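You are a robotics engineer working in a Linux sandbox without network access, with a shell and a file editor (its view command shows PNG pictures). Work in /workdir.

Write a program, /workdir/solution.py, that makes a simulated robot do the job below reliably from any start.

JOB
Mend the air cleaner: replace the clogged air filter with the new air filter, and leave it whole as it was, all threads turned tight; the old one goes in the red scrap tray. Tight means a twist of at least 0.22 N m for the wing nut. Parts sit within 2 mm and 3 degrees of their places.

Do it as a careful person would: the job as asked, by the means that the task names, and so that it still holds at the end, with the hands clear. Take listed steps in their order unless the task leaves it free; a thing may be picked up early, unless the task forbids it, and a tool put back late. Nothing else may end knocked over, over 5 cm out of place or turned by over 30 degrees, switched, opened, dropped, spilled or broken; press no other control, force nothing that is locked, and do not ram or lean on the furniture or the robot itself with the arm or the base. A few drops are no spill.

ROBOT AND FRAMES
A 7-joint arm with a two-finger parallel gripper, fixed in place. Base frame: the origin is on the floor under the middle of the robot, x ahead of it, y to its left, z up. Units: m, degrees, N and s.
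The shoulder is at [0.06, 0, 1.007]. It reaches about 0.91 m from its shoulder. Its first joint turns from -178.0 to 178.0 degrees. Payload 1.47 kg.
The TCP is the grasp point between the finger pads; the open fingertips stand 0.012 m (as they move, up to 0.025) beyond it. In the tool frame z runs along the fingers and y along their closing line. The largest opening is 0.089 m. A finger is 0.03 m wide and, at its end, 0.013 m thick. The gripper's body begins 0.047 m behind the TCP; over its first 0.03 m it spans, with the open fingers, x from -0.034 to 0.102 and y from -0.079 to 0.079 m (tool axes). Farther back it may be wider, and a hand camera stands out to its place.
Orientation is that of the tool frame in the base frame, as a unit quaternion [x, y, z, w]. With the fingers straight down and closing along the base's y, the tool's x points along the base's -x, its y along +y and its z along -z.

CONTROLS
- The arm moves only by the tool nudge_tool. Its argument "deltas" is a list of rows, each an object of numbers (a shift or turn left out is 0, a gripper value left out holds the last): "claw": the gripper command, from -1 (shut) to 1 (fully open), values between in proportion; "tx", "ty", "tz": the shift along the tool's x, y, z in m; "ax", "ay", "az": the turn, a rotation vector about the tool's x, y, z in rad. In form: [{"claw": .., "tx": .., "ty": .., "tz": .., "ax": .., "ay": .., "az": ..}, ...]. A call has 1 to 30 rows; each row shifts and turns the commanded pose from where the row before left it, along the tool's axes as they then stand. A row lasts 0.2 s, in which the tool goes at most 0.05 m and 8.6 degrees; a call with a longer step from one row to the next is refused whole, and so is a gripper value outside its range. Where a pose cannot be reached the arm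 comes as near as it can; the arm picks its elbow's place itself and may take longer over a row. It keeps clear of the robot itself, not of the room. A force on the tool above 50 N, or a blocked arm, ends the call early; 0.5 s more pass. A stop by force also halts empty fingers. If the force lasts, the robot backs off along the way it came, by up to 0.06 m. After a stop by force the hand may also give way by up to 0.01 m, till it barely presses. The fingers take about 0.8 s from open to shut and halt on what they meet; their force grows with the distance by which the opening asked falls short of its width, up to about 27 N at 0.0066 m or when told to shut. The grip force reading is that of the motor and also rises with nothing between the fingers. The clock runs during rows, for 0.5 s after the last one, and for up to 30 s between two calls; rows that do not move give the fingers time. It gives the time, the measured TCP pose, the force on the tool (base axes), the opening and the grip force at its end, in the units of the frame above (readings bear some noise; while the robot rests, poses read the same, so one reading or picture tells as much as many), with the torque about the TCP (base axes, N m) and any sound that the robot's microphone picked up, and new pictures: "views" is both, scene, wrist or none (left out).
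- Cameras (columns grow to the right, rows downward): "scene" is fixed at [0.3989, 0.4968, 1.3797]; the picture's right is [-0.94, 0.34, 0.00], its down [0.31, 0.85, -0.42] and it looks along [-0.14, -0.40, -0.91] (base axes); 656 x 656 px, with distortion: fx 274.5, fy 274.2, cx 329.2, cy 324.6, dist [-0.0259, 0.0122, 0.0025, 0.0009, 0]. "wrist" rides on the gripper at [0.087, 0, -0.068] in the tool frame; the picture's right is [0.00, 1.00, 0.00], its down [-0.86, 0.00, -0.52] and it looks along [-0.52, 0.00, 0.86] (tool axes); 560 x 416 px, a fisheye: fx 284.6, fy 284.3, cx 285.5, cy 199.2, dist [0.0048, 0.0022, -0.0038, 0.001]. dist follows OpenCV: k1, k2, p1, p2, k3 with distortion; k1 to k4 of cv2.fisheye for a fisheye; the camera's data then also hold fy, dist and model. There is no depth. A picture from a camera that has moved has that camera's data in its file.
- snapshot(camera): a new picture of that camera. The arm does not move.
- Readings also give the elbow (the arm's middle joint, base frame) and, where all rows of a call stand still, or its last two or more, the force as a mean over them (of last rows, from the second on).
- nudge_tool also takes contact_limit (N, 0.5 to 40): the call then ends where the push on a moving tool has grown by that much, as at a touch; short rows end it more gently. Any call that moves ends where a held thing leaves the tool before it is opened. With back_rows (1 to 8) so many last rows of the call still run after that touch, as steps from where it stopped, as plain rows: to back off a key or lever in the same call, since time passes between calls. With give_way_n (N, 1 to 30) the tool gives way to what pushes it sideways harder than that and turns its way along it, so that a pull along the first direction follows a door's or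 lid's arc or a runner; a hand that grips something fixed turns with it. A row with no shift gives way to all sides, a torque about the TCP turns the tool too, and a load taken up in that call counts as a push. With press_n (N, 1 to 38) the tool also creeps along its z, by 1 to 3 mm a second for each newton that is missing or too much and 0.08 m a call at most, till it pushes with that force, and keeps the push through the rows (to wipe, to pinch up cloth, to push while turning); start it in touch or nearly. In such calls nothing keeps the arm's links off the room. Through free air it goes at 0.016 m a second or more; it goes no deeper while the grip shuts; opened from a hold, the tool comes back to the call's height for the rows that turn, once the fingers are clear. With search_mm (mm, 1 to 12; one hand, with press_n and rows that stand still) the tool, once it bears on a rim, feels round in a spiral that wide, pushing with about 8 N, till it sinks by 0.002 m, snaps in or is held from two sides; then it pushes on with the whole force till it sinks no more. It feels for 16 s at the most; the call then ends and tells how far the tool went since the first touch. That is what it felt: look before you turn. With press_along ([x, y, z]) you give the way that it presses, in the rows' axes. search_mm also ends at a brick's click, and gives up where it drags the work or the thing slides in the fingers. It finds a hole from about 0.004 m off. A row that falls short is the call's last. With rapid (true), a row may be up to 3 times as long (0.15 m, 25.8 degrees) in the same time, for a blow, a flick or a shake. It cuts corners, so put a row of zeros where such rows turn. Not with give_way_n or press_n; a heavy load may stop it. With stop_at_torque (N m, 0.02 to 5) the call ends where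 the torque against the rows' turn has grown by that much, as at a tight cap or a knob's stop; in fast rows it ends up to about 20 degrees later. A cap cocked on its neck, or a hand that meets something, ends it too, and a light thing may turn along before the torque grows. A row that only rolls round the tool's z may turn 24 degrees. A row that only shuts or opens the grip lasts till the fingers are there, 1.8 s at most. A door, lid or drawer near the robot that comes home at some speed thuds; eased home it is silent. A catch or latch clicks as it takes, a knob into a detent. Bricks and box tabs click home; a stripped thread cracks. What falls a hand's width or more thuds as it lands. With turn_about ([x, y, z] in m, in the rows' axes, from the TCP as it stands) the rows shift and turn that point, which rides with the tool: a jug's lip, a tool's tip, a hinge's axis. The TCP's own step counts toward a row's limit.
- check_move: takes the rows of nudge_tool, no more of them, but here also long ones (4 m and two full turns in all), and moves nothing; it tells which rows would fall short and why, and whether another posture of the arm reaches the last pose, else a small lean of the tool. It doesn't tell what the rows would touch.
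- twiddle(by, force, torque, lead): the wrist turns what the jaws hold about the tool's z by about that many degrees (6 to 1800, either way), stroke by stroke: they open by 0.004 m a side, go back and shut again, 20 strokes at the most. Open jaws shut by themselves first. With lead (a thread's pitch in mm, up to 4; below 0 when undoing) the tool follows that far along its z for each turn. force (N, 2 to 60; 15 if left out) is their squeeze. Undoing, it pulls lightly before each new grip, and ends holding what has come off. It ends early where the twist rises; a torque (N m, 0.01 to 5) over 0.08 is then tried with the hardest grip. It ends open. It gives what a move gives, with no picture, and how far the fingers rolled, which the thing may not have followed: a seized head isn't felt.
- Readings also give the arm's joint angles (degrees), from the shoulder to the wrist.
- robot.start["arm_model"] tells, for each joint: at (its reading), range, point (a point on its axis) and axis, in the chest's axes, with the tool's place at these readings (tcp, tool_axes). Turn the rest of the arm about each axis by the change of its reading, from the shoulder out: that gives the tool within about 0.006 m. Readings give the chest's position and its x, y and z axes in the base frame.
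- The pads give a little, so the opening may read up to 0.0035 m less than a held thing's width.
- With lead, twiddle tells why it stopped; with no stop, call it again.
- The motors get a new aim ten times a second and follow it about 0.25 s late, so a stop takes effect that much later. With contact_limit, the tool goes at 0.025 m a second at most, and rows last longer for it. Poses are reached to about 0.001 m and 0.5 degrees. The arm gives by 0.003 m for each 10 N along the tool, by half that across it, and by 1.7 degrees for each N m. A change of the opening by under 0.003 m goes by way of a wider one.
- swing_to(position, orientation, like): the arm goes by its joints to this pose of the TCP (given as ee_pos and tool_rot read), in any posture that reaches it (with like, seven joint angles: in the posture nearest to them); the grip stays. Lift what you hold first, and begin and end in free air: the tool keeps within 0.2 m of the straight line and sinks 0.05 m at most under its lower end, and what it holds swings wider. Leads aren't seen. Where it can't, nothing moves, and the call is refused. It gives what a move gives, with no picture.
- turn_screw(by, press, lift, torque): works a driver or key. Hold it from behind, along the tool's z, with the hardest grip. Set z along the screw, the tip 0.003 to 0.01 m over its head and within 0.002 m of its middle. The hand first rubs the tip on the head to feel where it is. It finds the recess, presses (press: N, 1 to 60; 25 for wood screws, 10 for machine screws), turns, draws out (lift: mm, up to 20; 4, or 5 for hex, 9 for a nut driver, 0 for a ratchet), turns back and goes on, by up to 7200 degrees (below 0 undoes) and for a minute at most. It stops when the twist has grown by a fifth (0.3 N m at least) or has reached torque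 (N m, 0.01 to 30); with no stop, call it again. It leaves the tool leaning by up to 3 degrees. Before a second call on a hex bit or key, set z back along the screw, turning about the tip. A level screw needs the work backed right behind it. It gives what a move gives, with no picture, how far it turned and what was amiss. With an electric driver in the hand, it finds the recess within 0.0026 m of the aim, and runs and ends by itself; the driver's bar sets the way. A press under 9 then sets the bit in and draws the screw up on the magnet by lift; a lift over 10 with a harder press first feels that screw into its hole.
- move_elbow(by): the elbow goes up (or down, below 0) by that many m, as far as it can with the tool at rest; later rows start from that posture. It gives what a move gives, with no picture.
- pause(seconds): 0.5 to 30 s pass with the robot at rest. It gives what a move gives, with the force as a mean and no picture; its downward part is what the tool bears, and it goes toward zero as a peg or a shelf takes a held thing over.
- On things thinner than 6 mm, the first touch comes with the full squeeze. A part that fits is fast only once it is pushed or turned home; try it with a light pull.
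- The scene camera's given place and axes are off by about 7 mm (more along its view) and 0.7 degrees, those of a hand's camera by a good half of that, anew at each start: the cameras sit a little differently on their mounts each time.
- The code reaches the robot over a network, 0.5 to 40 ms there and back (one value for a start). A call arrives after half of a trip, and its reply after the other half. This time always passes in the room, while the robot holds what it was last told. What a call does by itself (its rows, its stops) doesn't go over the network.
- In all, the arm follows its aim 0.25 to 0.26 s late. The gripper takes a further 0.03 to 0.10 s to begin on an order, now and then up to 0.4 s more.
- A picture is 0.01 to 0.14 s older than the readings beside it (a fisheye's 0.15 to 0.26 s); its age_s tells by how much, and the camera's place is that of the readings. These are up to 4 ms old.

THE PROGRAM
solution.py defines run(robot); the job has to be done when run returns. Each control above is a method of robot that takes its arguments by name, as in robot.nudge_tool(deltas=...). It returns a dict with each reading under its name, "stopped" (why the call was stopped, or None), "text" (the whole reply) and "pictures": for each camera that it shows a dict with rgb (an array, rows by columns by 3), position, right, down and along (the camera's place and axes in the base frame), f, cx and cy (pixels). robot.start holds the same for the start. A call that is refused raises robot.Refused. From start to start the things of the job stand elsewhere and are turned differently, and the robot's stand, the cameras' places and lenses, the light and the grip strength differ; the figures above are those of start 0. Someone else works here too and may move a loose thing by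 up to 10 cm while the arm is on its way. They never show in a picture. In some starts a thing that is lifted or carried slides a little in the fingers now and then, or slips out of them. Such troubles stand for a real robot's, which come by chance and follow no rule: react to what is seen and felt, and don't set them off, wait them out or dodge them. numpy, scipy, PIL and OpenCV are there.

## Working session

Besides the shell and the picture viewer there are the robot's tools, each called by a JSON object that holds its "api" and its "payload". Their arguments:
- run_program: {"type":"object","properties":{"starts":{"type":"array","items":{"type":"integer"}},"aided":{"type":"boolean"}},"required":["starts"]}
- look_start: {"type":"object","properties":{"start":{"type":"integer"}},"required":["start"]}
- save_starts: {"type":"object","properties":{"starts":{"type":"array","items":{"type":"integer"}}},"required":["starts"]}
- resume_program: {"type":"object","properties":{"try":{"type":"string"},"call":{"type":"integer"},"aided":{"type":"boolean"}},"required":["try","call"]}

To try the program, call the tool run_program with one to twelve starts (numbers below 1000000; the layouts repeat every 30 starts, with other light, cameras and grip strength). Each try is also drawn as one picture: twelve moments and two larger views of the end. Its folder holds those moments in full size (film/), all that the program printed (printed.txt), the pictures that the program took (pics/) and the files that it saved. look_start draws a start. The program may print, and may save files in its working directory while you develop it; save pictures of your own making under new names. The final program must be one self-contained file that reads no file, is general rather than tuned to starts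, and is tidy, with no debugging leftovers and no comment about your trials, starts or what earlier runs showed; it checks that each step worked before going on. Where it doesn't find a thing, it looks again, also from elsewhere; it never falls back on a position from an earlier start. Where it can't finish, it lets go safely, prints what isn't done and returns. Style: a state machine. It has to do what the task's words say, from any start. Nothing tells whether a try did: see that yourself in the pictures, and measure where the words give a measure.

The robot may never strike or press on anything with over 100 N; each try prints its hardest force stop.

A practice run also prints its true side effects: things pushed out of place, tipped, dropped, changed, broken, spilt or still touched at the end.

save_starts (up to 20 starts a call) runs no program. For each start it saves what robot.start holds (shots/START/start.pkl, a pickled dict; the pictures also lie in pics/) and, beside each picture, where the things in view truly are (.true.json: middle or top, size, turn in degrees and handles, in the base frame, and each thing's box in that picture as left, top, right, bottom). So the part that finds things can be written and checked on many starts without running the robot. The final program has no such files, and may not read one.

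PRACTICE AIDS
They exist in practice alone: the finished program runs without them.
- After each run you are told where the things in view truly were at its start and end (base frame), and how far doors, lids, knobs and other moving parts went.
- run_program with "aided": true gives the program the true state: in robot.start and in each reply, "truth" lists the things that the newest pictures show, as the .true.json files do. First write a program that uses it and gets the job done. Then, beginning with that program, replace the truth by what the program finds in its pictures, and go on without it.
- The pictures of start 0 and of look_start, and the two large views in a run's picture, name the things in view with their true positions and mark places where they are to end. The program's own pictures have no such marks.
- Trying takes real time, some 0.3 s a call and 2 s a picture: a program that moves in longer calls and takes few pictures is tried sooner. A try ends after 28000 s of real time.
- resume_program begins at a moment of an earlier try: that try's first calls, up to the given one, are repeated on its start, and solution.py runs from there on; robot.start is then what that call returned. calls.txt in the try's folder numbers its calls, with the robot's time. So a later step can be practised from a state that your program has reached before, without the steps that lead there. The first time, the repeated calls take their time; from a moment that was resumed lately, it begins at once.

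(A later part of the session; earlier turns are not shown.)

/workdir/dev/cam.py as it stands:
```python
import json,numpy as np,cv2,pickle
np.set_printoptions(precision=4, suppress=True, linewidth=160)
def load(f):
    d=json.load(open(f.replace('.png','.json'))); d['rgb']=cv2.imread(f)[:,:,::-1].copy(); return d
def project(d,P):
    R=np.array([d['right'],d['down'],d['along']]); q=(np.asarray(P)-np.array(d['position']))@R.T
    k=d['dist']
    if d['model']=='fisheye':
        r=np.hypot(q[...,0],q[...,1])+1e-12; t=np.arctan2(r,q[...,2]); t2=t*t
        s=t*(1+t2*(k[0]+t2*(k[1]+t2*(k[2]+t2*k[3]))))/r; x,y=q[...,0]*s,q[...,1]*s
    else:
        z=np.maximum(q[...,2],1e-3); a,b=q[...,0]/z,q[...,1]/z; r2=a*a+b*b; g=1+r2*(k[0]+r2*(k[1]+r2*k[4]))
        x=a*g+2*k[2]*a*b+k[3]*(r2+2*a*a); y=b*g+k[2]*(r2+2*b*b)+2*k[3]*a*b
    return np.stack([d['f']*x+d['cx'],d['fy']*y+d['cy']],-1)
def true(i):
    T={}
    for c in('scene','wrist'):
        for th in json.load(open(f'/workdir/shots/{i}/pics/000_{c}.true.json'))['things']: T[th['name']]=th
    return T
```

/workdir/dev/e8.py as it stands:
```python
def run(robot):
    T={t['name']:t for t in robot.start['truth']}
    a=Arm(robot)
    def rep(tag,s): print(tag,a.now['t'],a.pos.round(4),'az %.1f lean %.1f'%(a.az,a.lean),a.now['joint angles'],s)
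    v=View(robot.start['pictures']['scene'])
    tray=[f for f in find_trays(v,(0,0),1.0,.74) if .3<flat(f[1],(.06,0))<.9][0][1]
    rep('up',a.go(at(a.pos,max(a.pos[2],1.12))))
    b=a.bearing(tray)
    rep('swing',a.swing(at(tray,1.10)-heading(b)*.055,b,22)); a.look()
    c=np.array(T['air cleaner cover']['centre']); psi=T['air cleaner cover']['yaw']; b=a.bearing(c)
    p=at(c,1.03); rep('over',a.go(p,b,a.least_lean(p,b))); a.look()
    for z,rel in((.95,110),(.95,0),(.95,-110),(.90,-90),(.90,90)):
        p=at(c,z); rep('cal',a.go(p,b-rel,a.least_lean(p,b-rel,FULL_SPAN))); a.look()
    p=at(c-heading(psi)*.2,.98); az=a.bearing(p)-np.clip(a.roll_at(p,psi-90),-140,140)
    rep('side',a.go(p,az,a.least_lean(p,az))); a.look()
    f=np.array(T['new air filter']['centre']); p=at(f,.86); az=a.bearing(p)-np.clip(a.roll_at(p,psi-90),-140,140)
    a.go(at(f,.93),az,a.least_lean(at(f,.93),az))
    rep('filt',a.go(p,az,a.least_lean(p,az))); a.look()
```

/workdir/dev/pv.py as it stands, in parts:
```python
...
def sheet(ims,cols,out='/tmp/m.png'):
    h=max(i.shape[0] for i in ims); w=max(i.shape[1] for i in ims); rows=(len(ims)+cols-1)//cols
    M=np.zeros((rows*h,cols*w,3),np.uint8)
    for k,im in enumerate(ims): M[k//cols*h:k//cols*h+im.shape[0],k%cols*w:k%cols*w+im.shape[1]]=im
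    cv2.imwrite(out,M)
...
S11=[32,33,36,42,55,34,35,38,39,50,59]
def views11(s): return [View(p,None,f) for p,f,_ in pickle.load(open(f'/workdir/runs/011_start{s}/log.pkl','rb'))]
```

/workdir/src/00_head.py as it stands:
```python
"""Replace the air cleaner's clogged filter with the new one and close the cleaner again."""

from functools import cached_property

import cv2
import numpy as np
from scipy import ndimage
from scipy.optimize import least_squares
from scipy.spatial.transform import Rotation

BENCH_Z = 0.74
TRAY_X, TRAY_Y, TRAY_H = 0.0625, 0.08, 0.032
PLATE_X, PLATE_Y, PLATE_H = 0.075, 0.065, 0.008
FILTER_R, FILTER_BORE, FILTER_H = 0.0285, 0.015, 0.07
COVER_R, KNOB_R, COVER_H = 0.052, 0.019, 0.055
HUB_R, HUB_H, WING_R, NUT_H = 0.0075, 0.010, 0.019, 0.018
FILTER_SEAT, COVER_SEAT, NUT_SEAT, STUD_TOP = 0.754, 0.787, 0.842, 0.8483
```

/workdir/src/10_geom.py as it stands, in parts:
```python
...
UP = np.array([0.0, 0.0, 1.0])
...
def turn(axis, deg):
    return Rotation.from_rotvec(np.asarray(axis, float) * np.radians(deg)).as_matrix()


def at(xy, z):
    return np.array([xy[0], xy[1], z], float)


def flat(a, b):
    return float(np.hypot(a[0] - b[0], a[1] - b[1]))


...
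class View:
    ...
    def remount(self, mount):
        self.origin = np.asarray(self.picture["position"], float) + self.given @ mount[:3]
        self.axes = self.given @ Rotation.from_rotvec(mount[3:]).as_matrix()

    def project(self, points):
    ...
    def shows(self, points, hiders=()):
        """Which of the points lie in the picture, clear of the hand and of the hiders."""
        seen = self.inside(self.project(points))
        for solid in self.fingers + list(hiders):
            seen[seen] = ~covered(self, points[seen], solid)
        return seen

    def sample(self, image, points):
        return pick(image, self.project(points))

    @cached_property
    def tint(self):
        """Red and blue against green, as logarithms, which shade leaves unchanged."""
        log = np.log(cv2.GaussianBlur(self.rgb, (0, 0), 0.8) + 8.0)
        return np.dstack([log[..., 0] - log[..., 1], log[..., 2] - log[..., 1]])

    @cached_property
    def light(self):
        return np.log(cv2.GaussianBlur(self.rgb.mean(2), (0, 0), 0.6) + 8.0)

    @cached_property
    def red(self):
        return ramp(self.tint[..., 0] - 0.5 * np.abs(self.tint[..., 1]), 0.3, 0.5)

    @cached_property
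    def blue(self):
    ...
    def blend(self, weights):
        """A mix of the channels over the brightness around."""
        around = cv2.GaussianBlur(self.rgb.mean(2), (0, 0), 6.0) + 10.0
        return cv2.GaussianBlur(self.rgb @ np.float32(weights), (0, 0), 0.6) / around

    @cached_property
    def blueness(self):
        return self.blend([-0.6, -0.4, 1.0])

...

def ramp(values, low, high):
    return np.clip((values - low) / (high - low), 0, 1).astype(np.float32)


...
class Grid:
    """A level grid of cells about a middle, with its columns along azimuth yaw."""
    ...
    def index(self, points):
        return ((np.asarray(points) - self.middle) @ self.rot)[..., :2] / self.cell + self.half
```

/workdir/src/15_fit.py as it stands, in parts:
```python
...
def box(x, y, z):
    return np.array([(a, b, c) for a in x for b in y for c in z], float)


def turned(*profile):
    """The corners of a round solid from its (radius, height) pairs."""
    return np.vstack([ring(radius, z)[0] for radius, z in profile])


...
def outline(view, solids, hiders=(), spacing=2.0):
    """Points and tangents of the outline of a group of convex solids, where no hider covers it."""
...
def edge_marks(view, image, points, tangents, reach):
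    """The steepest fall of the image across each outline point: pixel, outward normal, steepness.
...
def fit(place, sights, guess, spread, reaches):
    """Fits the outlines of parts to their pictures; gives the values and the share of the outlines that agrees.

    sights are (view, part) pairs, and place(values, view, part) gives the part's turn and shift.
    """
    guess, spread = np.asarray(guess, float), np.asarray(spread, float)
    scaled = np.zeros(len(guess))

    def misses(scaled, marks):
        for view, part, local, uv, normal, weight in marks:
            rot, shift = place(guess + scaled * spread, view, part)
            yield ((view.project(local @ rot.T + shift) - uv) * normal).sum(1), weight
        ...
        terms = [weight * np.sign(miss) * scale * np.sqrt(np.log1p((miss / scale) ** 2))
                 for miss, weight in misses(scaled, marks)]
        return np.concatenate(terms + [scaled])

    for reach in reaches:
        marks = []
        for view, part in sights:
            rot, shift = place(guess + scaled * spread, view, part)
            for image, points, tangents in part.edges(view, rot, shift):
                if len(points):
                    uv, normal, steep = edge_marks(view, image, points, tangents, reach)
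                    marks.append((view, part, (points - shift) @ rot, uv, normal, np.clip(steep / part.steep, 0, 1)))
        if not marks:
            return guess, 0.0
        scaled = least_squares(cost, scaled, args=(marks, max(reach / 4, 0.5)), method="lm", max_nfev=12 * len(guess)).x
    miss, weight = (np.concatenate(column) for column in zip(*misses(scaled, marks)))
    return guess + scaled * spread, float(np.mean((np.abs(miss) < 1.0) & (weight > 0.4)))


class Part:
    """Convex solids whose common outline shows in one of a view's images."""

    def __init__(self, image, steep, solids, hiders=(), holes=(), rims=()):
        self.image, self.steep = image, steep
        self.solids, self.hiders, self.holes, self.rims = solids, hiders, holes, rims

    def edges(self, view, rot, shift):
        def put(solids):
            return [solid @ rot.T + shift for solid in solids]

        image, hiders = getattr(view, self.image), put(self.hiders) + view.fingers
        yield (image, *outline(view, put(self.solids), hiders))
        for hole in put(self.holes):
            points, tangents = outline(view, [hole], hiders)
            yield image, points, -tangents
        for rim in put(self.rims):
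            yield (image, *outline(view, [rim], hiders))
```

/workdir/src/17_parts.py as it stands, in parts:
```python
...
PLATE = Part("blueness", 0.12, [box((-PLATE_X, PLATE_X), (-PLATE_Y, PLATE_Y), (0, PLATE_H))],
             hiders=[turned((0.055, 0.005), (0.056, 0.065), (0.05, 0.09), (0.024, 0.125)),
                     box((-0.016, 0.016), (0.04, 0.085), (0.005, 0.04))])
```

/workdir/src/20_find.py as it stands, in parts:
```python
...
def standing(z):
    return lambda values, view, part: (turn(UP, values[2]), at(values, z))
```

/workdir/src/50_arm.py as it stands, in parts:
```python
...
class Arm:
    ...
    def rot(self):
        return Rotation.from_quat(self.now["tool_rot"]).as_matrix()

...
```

View /tmp/m.png

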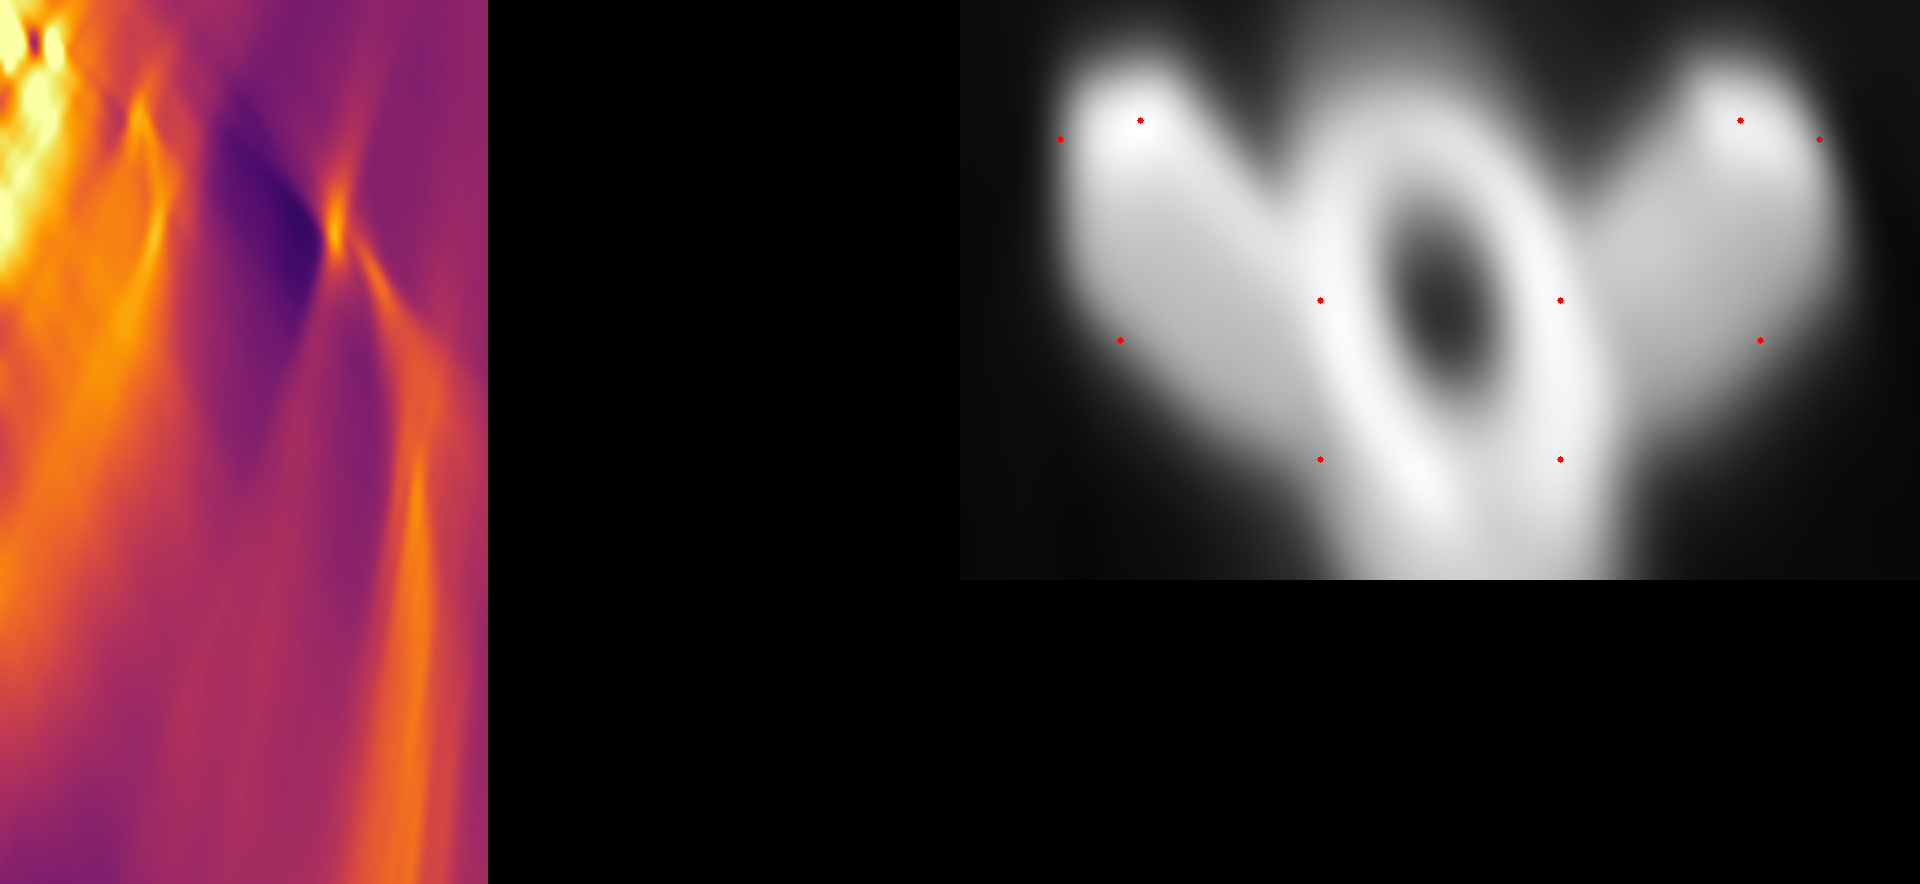

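```bash
cd /workdir && python - <<'E'
s=open('src/10_geom.py').read()
s=s.replace('''

def ramp(''','''
    @cached_property
    def shades(self):
        """Brightness and blueness together, for edges between dull colours."""
        return np.dstack([self.blend([0.33, 0.33, 0.33]), 3 * self.blueness])


def ramp(''')
open('src/10_geom.py','w').write(s)
E
cat > /tmp/t6.py <<'E'
exec(open('/workdir/dev/pv.py').read())
C=pickle.load(open('/workdir/dev/cal11.pkl','rb')); VV={s:views11(s) for s in S11}
def mknut(d):
    d=d/1e3; w=np.array([(x,y,z) for x,z in((.006,d[3]),(d[4],d[5]),(d[6],d[7]),(d[8],d[9]),(.006,d[10])) for y in(-d[11],d[11])])
    return Part('warmth',.12,[turned((d[0],0),(d[1],d[2])),w,w*[-1,-1,1]])
def mkplate(d):
    d=d/1e3; return Part('blueness',.12,[box((-d[0],d[0]),(-d[1],d[1]),(0,d[2]))],PLATE.hiders)
def cost(part,z,iy):
    tot=n=0
    for s in S11:
        x=C[s]
        for v in VV[s][1:]:
            v.remount(x[:6])
            for im,P,Tn in part.edges(v,turn(UP,x[iy]),at(x[6:8],z)):
                uv,nr,st=edge_marks(v,im,P,Tn,2); m=((v.project(P)-uv)*nr).sum(1); w=np.clip(st/part.steep,0,1)
                tot+=(w*np.log1p((m/.5)**2)).sum(); n+=w.sum()
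    return tot/n
def descend(mk,d,z,iy,steps=(.5,.25)):
    best=cost(mk(d),z,iy)
    for st in steps:
        for i in range(len(d)):
            for sg in(1,-1):
                ok=False
                while True:
                    e=d.copy(); e[i]+=sg*st; c=cost(mk(e),z,iy)
                    if c<best-1e-4: best,d,ok=c,e,True
                    else: break
                if ok: break
    return d,best
dn=np.array([7.5,7.5,10,2,19,10,19,16,14.5,18,9,1.75]); dp=np.array([75,65,8.])
for it in range(3):
    dn,cn=descend(mknut,dn,.842,9); dp,cp=descend(mkplate,dp,.74,8); print(dn,round(cn,3),dp,round(cp,3))
    N,Pl=mknut(dn),mkplate(dp)
    def place(x,view,part):
        view.remount(x[:6]); return (turn(UP,x[8]),at(x[6:8],.74)) if part is Pl else (turn(UP,x[9]),at(x[6:8],.842))
    for s in S11:
        g=C[s].copy(); g0=g.copy(); g0[:6]=0
        C[s],q=fit(place,[(v,p) for v in VV[s][1:] for p in(Pl,N)],g0,[.004]*3+[.007]*3+[.01,.01,5,10],(10,6,3,2,2))
for s in S11:
    x=C[s]; T=true(s%30)['air cleaner cover']; res=[]
    for v in VV[s][1:]:
        v.remount(x[:6]); y,_=fit(standing(.842),[(v,N)],[x[6],x[7],x[9]],[.005,.005,5],(3,2,2)); res.append(flat(y,x[6:8])*1e3)
    print(s,(x[:3]*1e3).round(1),np.degrees(x[3:6]).round(2),((x[6:8]-T['centre'][:2])*1e3).round(2),(x[8:]-T['yaw']).round(2),np.round(res,1))
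pickle.dump(C,open('/workdir/dev/cal11.pkl','wb'))
E
timeout 560 python /tmp/t6.py
```

```text
[ 7.    7.25  9.75  1.25 18.   10.5  18.75 16.75 14.   18.    9.5   1.75] 0.621 [75.5 64.5  7.5] 0.346
[ 7.    7.25  9.75  1.5  18.25 11.   18.75 16.75 13.75 18.    9.25  1.75] 0.553 [75.5  64.5   7.25] 0.168
[ 7.    7.25  9.75  1.5  18.25 11.   18.75 16.75 13.5  18.    9.25  1.75] 0.555 [75.5 64.5  7. ] 0.16
32 [-1.9  3.2  8.1] [-0.22 -0.01  0.09] [-0.14 -0.64] [-0.33 -0.48] [0.3 0.2 0.2 0.1 0.1 0.1]
33 [-0.1 -4.3  4.1] [-0.08 -0.24 -0.14] [0.76 0.06] [-0.08 -0.46] [0.4 0.5 0.1 0.2 0.1 0.3]
36 [-1.4 -2.1 -1. ] [0.11 0.11 0.03] [-0.24  0.35] [-0.28 -0.41] [0.1 0.2 0.3 0.2 0.2 0. ]
42 [0.5 3.5 1.5] [-0.01 -0.16 -0.07] [ 0.18 -0.03] [-0.4  -0.61] [0.6 0.1 0.4 0.2 0.2 0.1]
55 [-1.9 -2.8 -6.2] [-0.14  0.25  0.23] [0.62 0.28] [ 0.03 -0.01] [0.3 0.2 0.2 0.2 0.1 0.1]
34 [ 2.6 -1.3 -6.3] [0.21 0.28 0.1 ] [-0.29  0.15] [ 0.01 -0.02] [0.5 0.1 0.1 0.  0.1 0. ]
35 [-1.  -5.4 -5. ] [-0.19  0.14  0.11] [-0.14  0.31] [-0.4  -0.51] [0.2 0.4 0.5 0.2 0.2 0.2]
38 [ 0.4  4.4 -1.3] [ 0.02  0.08 -0.02] [1.03 0.41] [0.27 0.18] [0.2 0.4 0.1 0.3 0.2 0.1]
39 [ 2.6  4.1 -3.6] [-0.62  0.24  0.12] [ 0.32 -0.6 ] [-0.37 -0.88] [0.1 0.3 0.2 0.2 0.2 0.3]
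50 [ 0.8 -0.1 -5.6] [-0.1  -0.13 -0.1 ] [-0.1  -0.07] [ 0.44 -0.05] [0.3 0.3 0.1 0.1 0.2 0.2]
59 [-1.1  4.6 -3.7] [0.25 0.08 0.06] [-0.03  0.15] [-0.28 -0.35] [0.3 0.2 0.1 0.  0.3 0.1]
```

```bash
cd /workdir && python - <<'E'
s=open('src/15_fit.py').read()
s=s[:s.index("class Part:")]+'''class Trace:
    """The common outline of some convex solids, as it shows in one of a view's images."""

    def __init__(self, image, solids, hiders=()):
        self.image, self.solids, self.hiders = image, solids, hiders

    def seen(self, view, rot, shift):
        solids, hiders = ([solid @ rot.T + shift for solid in group] for group in (self.solids, self.hiders))
        return outline(view, solids, hiders + view.fingers)
'''
s=s.replace('''            for image, points, tangents in part.edges(view, rot, shift):
                if len(points):
                    uv, normal, steep = edge_marks(view, image, points, tangents, reach)
                    marks.append((view, part, (points - shift) @ rot, uv, normal, np.clip(steep / part.steep, 0, 1)))
''','''            for trace in part:
                points, tangents = trace.seen(view, rot, shift)
                if len(points):
                    uv, normal, steep = edge_marks(view, getattr(view, trace.image), points, tangents, reach)
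                    marks.append((view, part, (points - shift) @ rot, uv, normal, np.minimum(steep / 0.12, 1)))
''').replace("sights are (view, part) pairs, and place","sights are (view, part) pairs, a part being a tuple of traces; place")
open('src/15_fit.py','w').write(s)
s=open('src/00_head.py').read()
s=s.replace("0.075, 0.065, 0.008","0.0755, 0.0645, 0.007").replace("0.0075, 0.010, 0.019, 0.018","0.0072, 0.0098, 0.0188, 0.018")
open('src/00_head.py','w').write(s)
E
cat > src/17_parts.py <<'E'


WING = np.array([(x, y, z) for y in (-0.00175, 0.00175)
                 for x, z in ((0.006, 0.0015), (0.0183, 0.011), (WING_R, 0.0168), (0.0136, NUT_H), (0.006, 0.0092))])
NUT_SOLIDS = [turned((HUB_R - 0.0002, 0), (HUB_R, HUB_H)), WING, WING * [-1, -1, 1]]
DOME = turned((COVER_R, 0), (COVER_R, 0.006), (0.048, 0.033), (0.0425, ROOF_H))
KNOB = turned((KNOB_R + 0.001, ROOF_H), (KNOB_R - 0.001, COVER_H))
HOUSING = [turned((0.055, 0.005), (0.056, 0.065), (0.05, 0.09), (0.024, 0.125)),
           box((-0.016, 0.016), (0.04, 0.085), (0.005, 0.04))]
SLAB = box((-PLATE_X, PLATE_X), (-PLATE_Y, PLATE_Y), (0, PLATE_H))
BARREL = turned((FILTER_R, 0), (FILTER_R, FILTER_H))

PLATE = (Trace("blueness", [SLAB], HOUSING),)
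NUT = (Trace("warmth", NUT_SOLIDS),)
COVER = (Trace("shades", [DOME, KNOB]),
         Trace("shades", [turned((0.0425, ROOF_H))], [KNOB]),
         Trace("shades", [turned((KNOB_R - 0.001, COVER_H))]),
         Trace("shades", [turned((0.0035, COVER_H))]))
FILTER = (Trace("redness", [turned((FILTER_R, FILTER_H - 0.004), (FILTER_R, FILTER_H))]),
          Trace("redness", [turned((FILTER_R, 0), (FILTER_R, 0.004))], [turned((FILTER_R, 0.004), (FILTER_R, FILTER_H))]))
E
sed -i 's/^COVER_R, KNOB_R, COVER_H = .*/COVER_R, KNOB_R, ROOF_H, COVER_H = 0.052, 0.019, 0.040, 0.055/' src/00_head.py
cat > /tmp/t7.py <<'E'
exec(open('/workdir/dev/pv.py').read())
C=pickle.load(open('/workdir/dev/cal11.pkl','rb')); ims=[]
for s in S11:
    x=C[s]; V=views11(s); g=Grid(x[6:8],.45,.005,x[8]); P=g.points(.74); D=[]
    for v in V:
        v.remount(x[:6]); known=[q@turn(UP,x[8]).T+at(x[6:8],.74) for q in HOUSING+[SLAB]]
        seen=v.shows(P,known); tint=v.sample(cv2.GaussianBlur(v.tint,(0,0),1.5),P)
        near=seen&(np.hypot(g.x,g.y)<.14)&(g.y<.06)&(g.x<.08); own=np.median(tint[near],0)
        D.append(np.where(seen[...,None],tint-own,np.nan))
    if s in(32,33): print(own)
    D=np.array(D); d=np.linalg.norm(D,axis=-1); i=np.nanargmin(np.where(np.isnan(d),9,d),0); B=np.take_along_axis(D,i[None,...,None],0)[0]
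    med=np.nanmedian(D,0)
    im=np.dstack([128+med[...,1]*600,128+0*med[...,0],128+med[...,0]*600]); im=np.nan_to_num(im).clip(0,255).astype(np.uint8)[::-1][30:140]
    m=(np.nan_to_num(np.linalg.norm(B,axis=-1),nan=1)*2000).clip(0,255).astype(np.uint8)[::-1][30:140]
    ims.append(cv2.resize(np.vstack([im,np.dstack([m]*3)]),None,fx=2,fy=2,interpolation=cv2.INTER_NEAREST))
sheet(ims[:10],5)
E
python /tmp/t7.py 2>&1 | grep -v -i warn
```

```text
  med=np.nanmedian(D,0)
[ 0.019  -0.1352]
[-0.1041 -0.0378]
```

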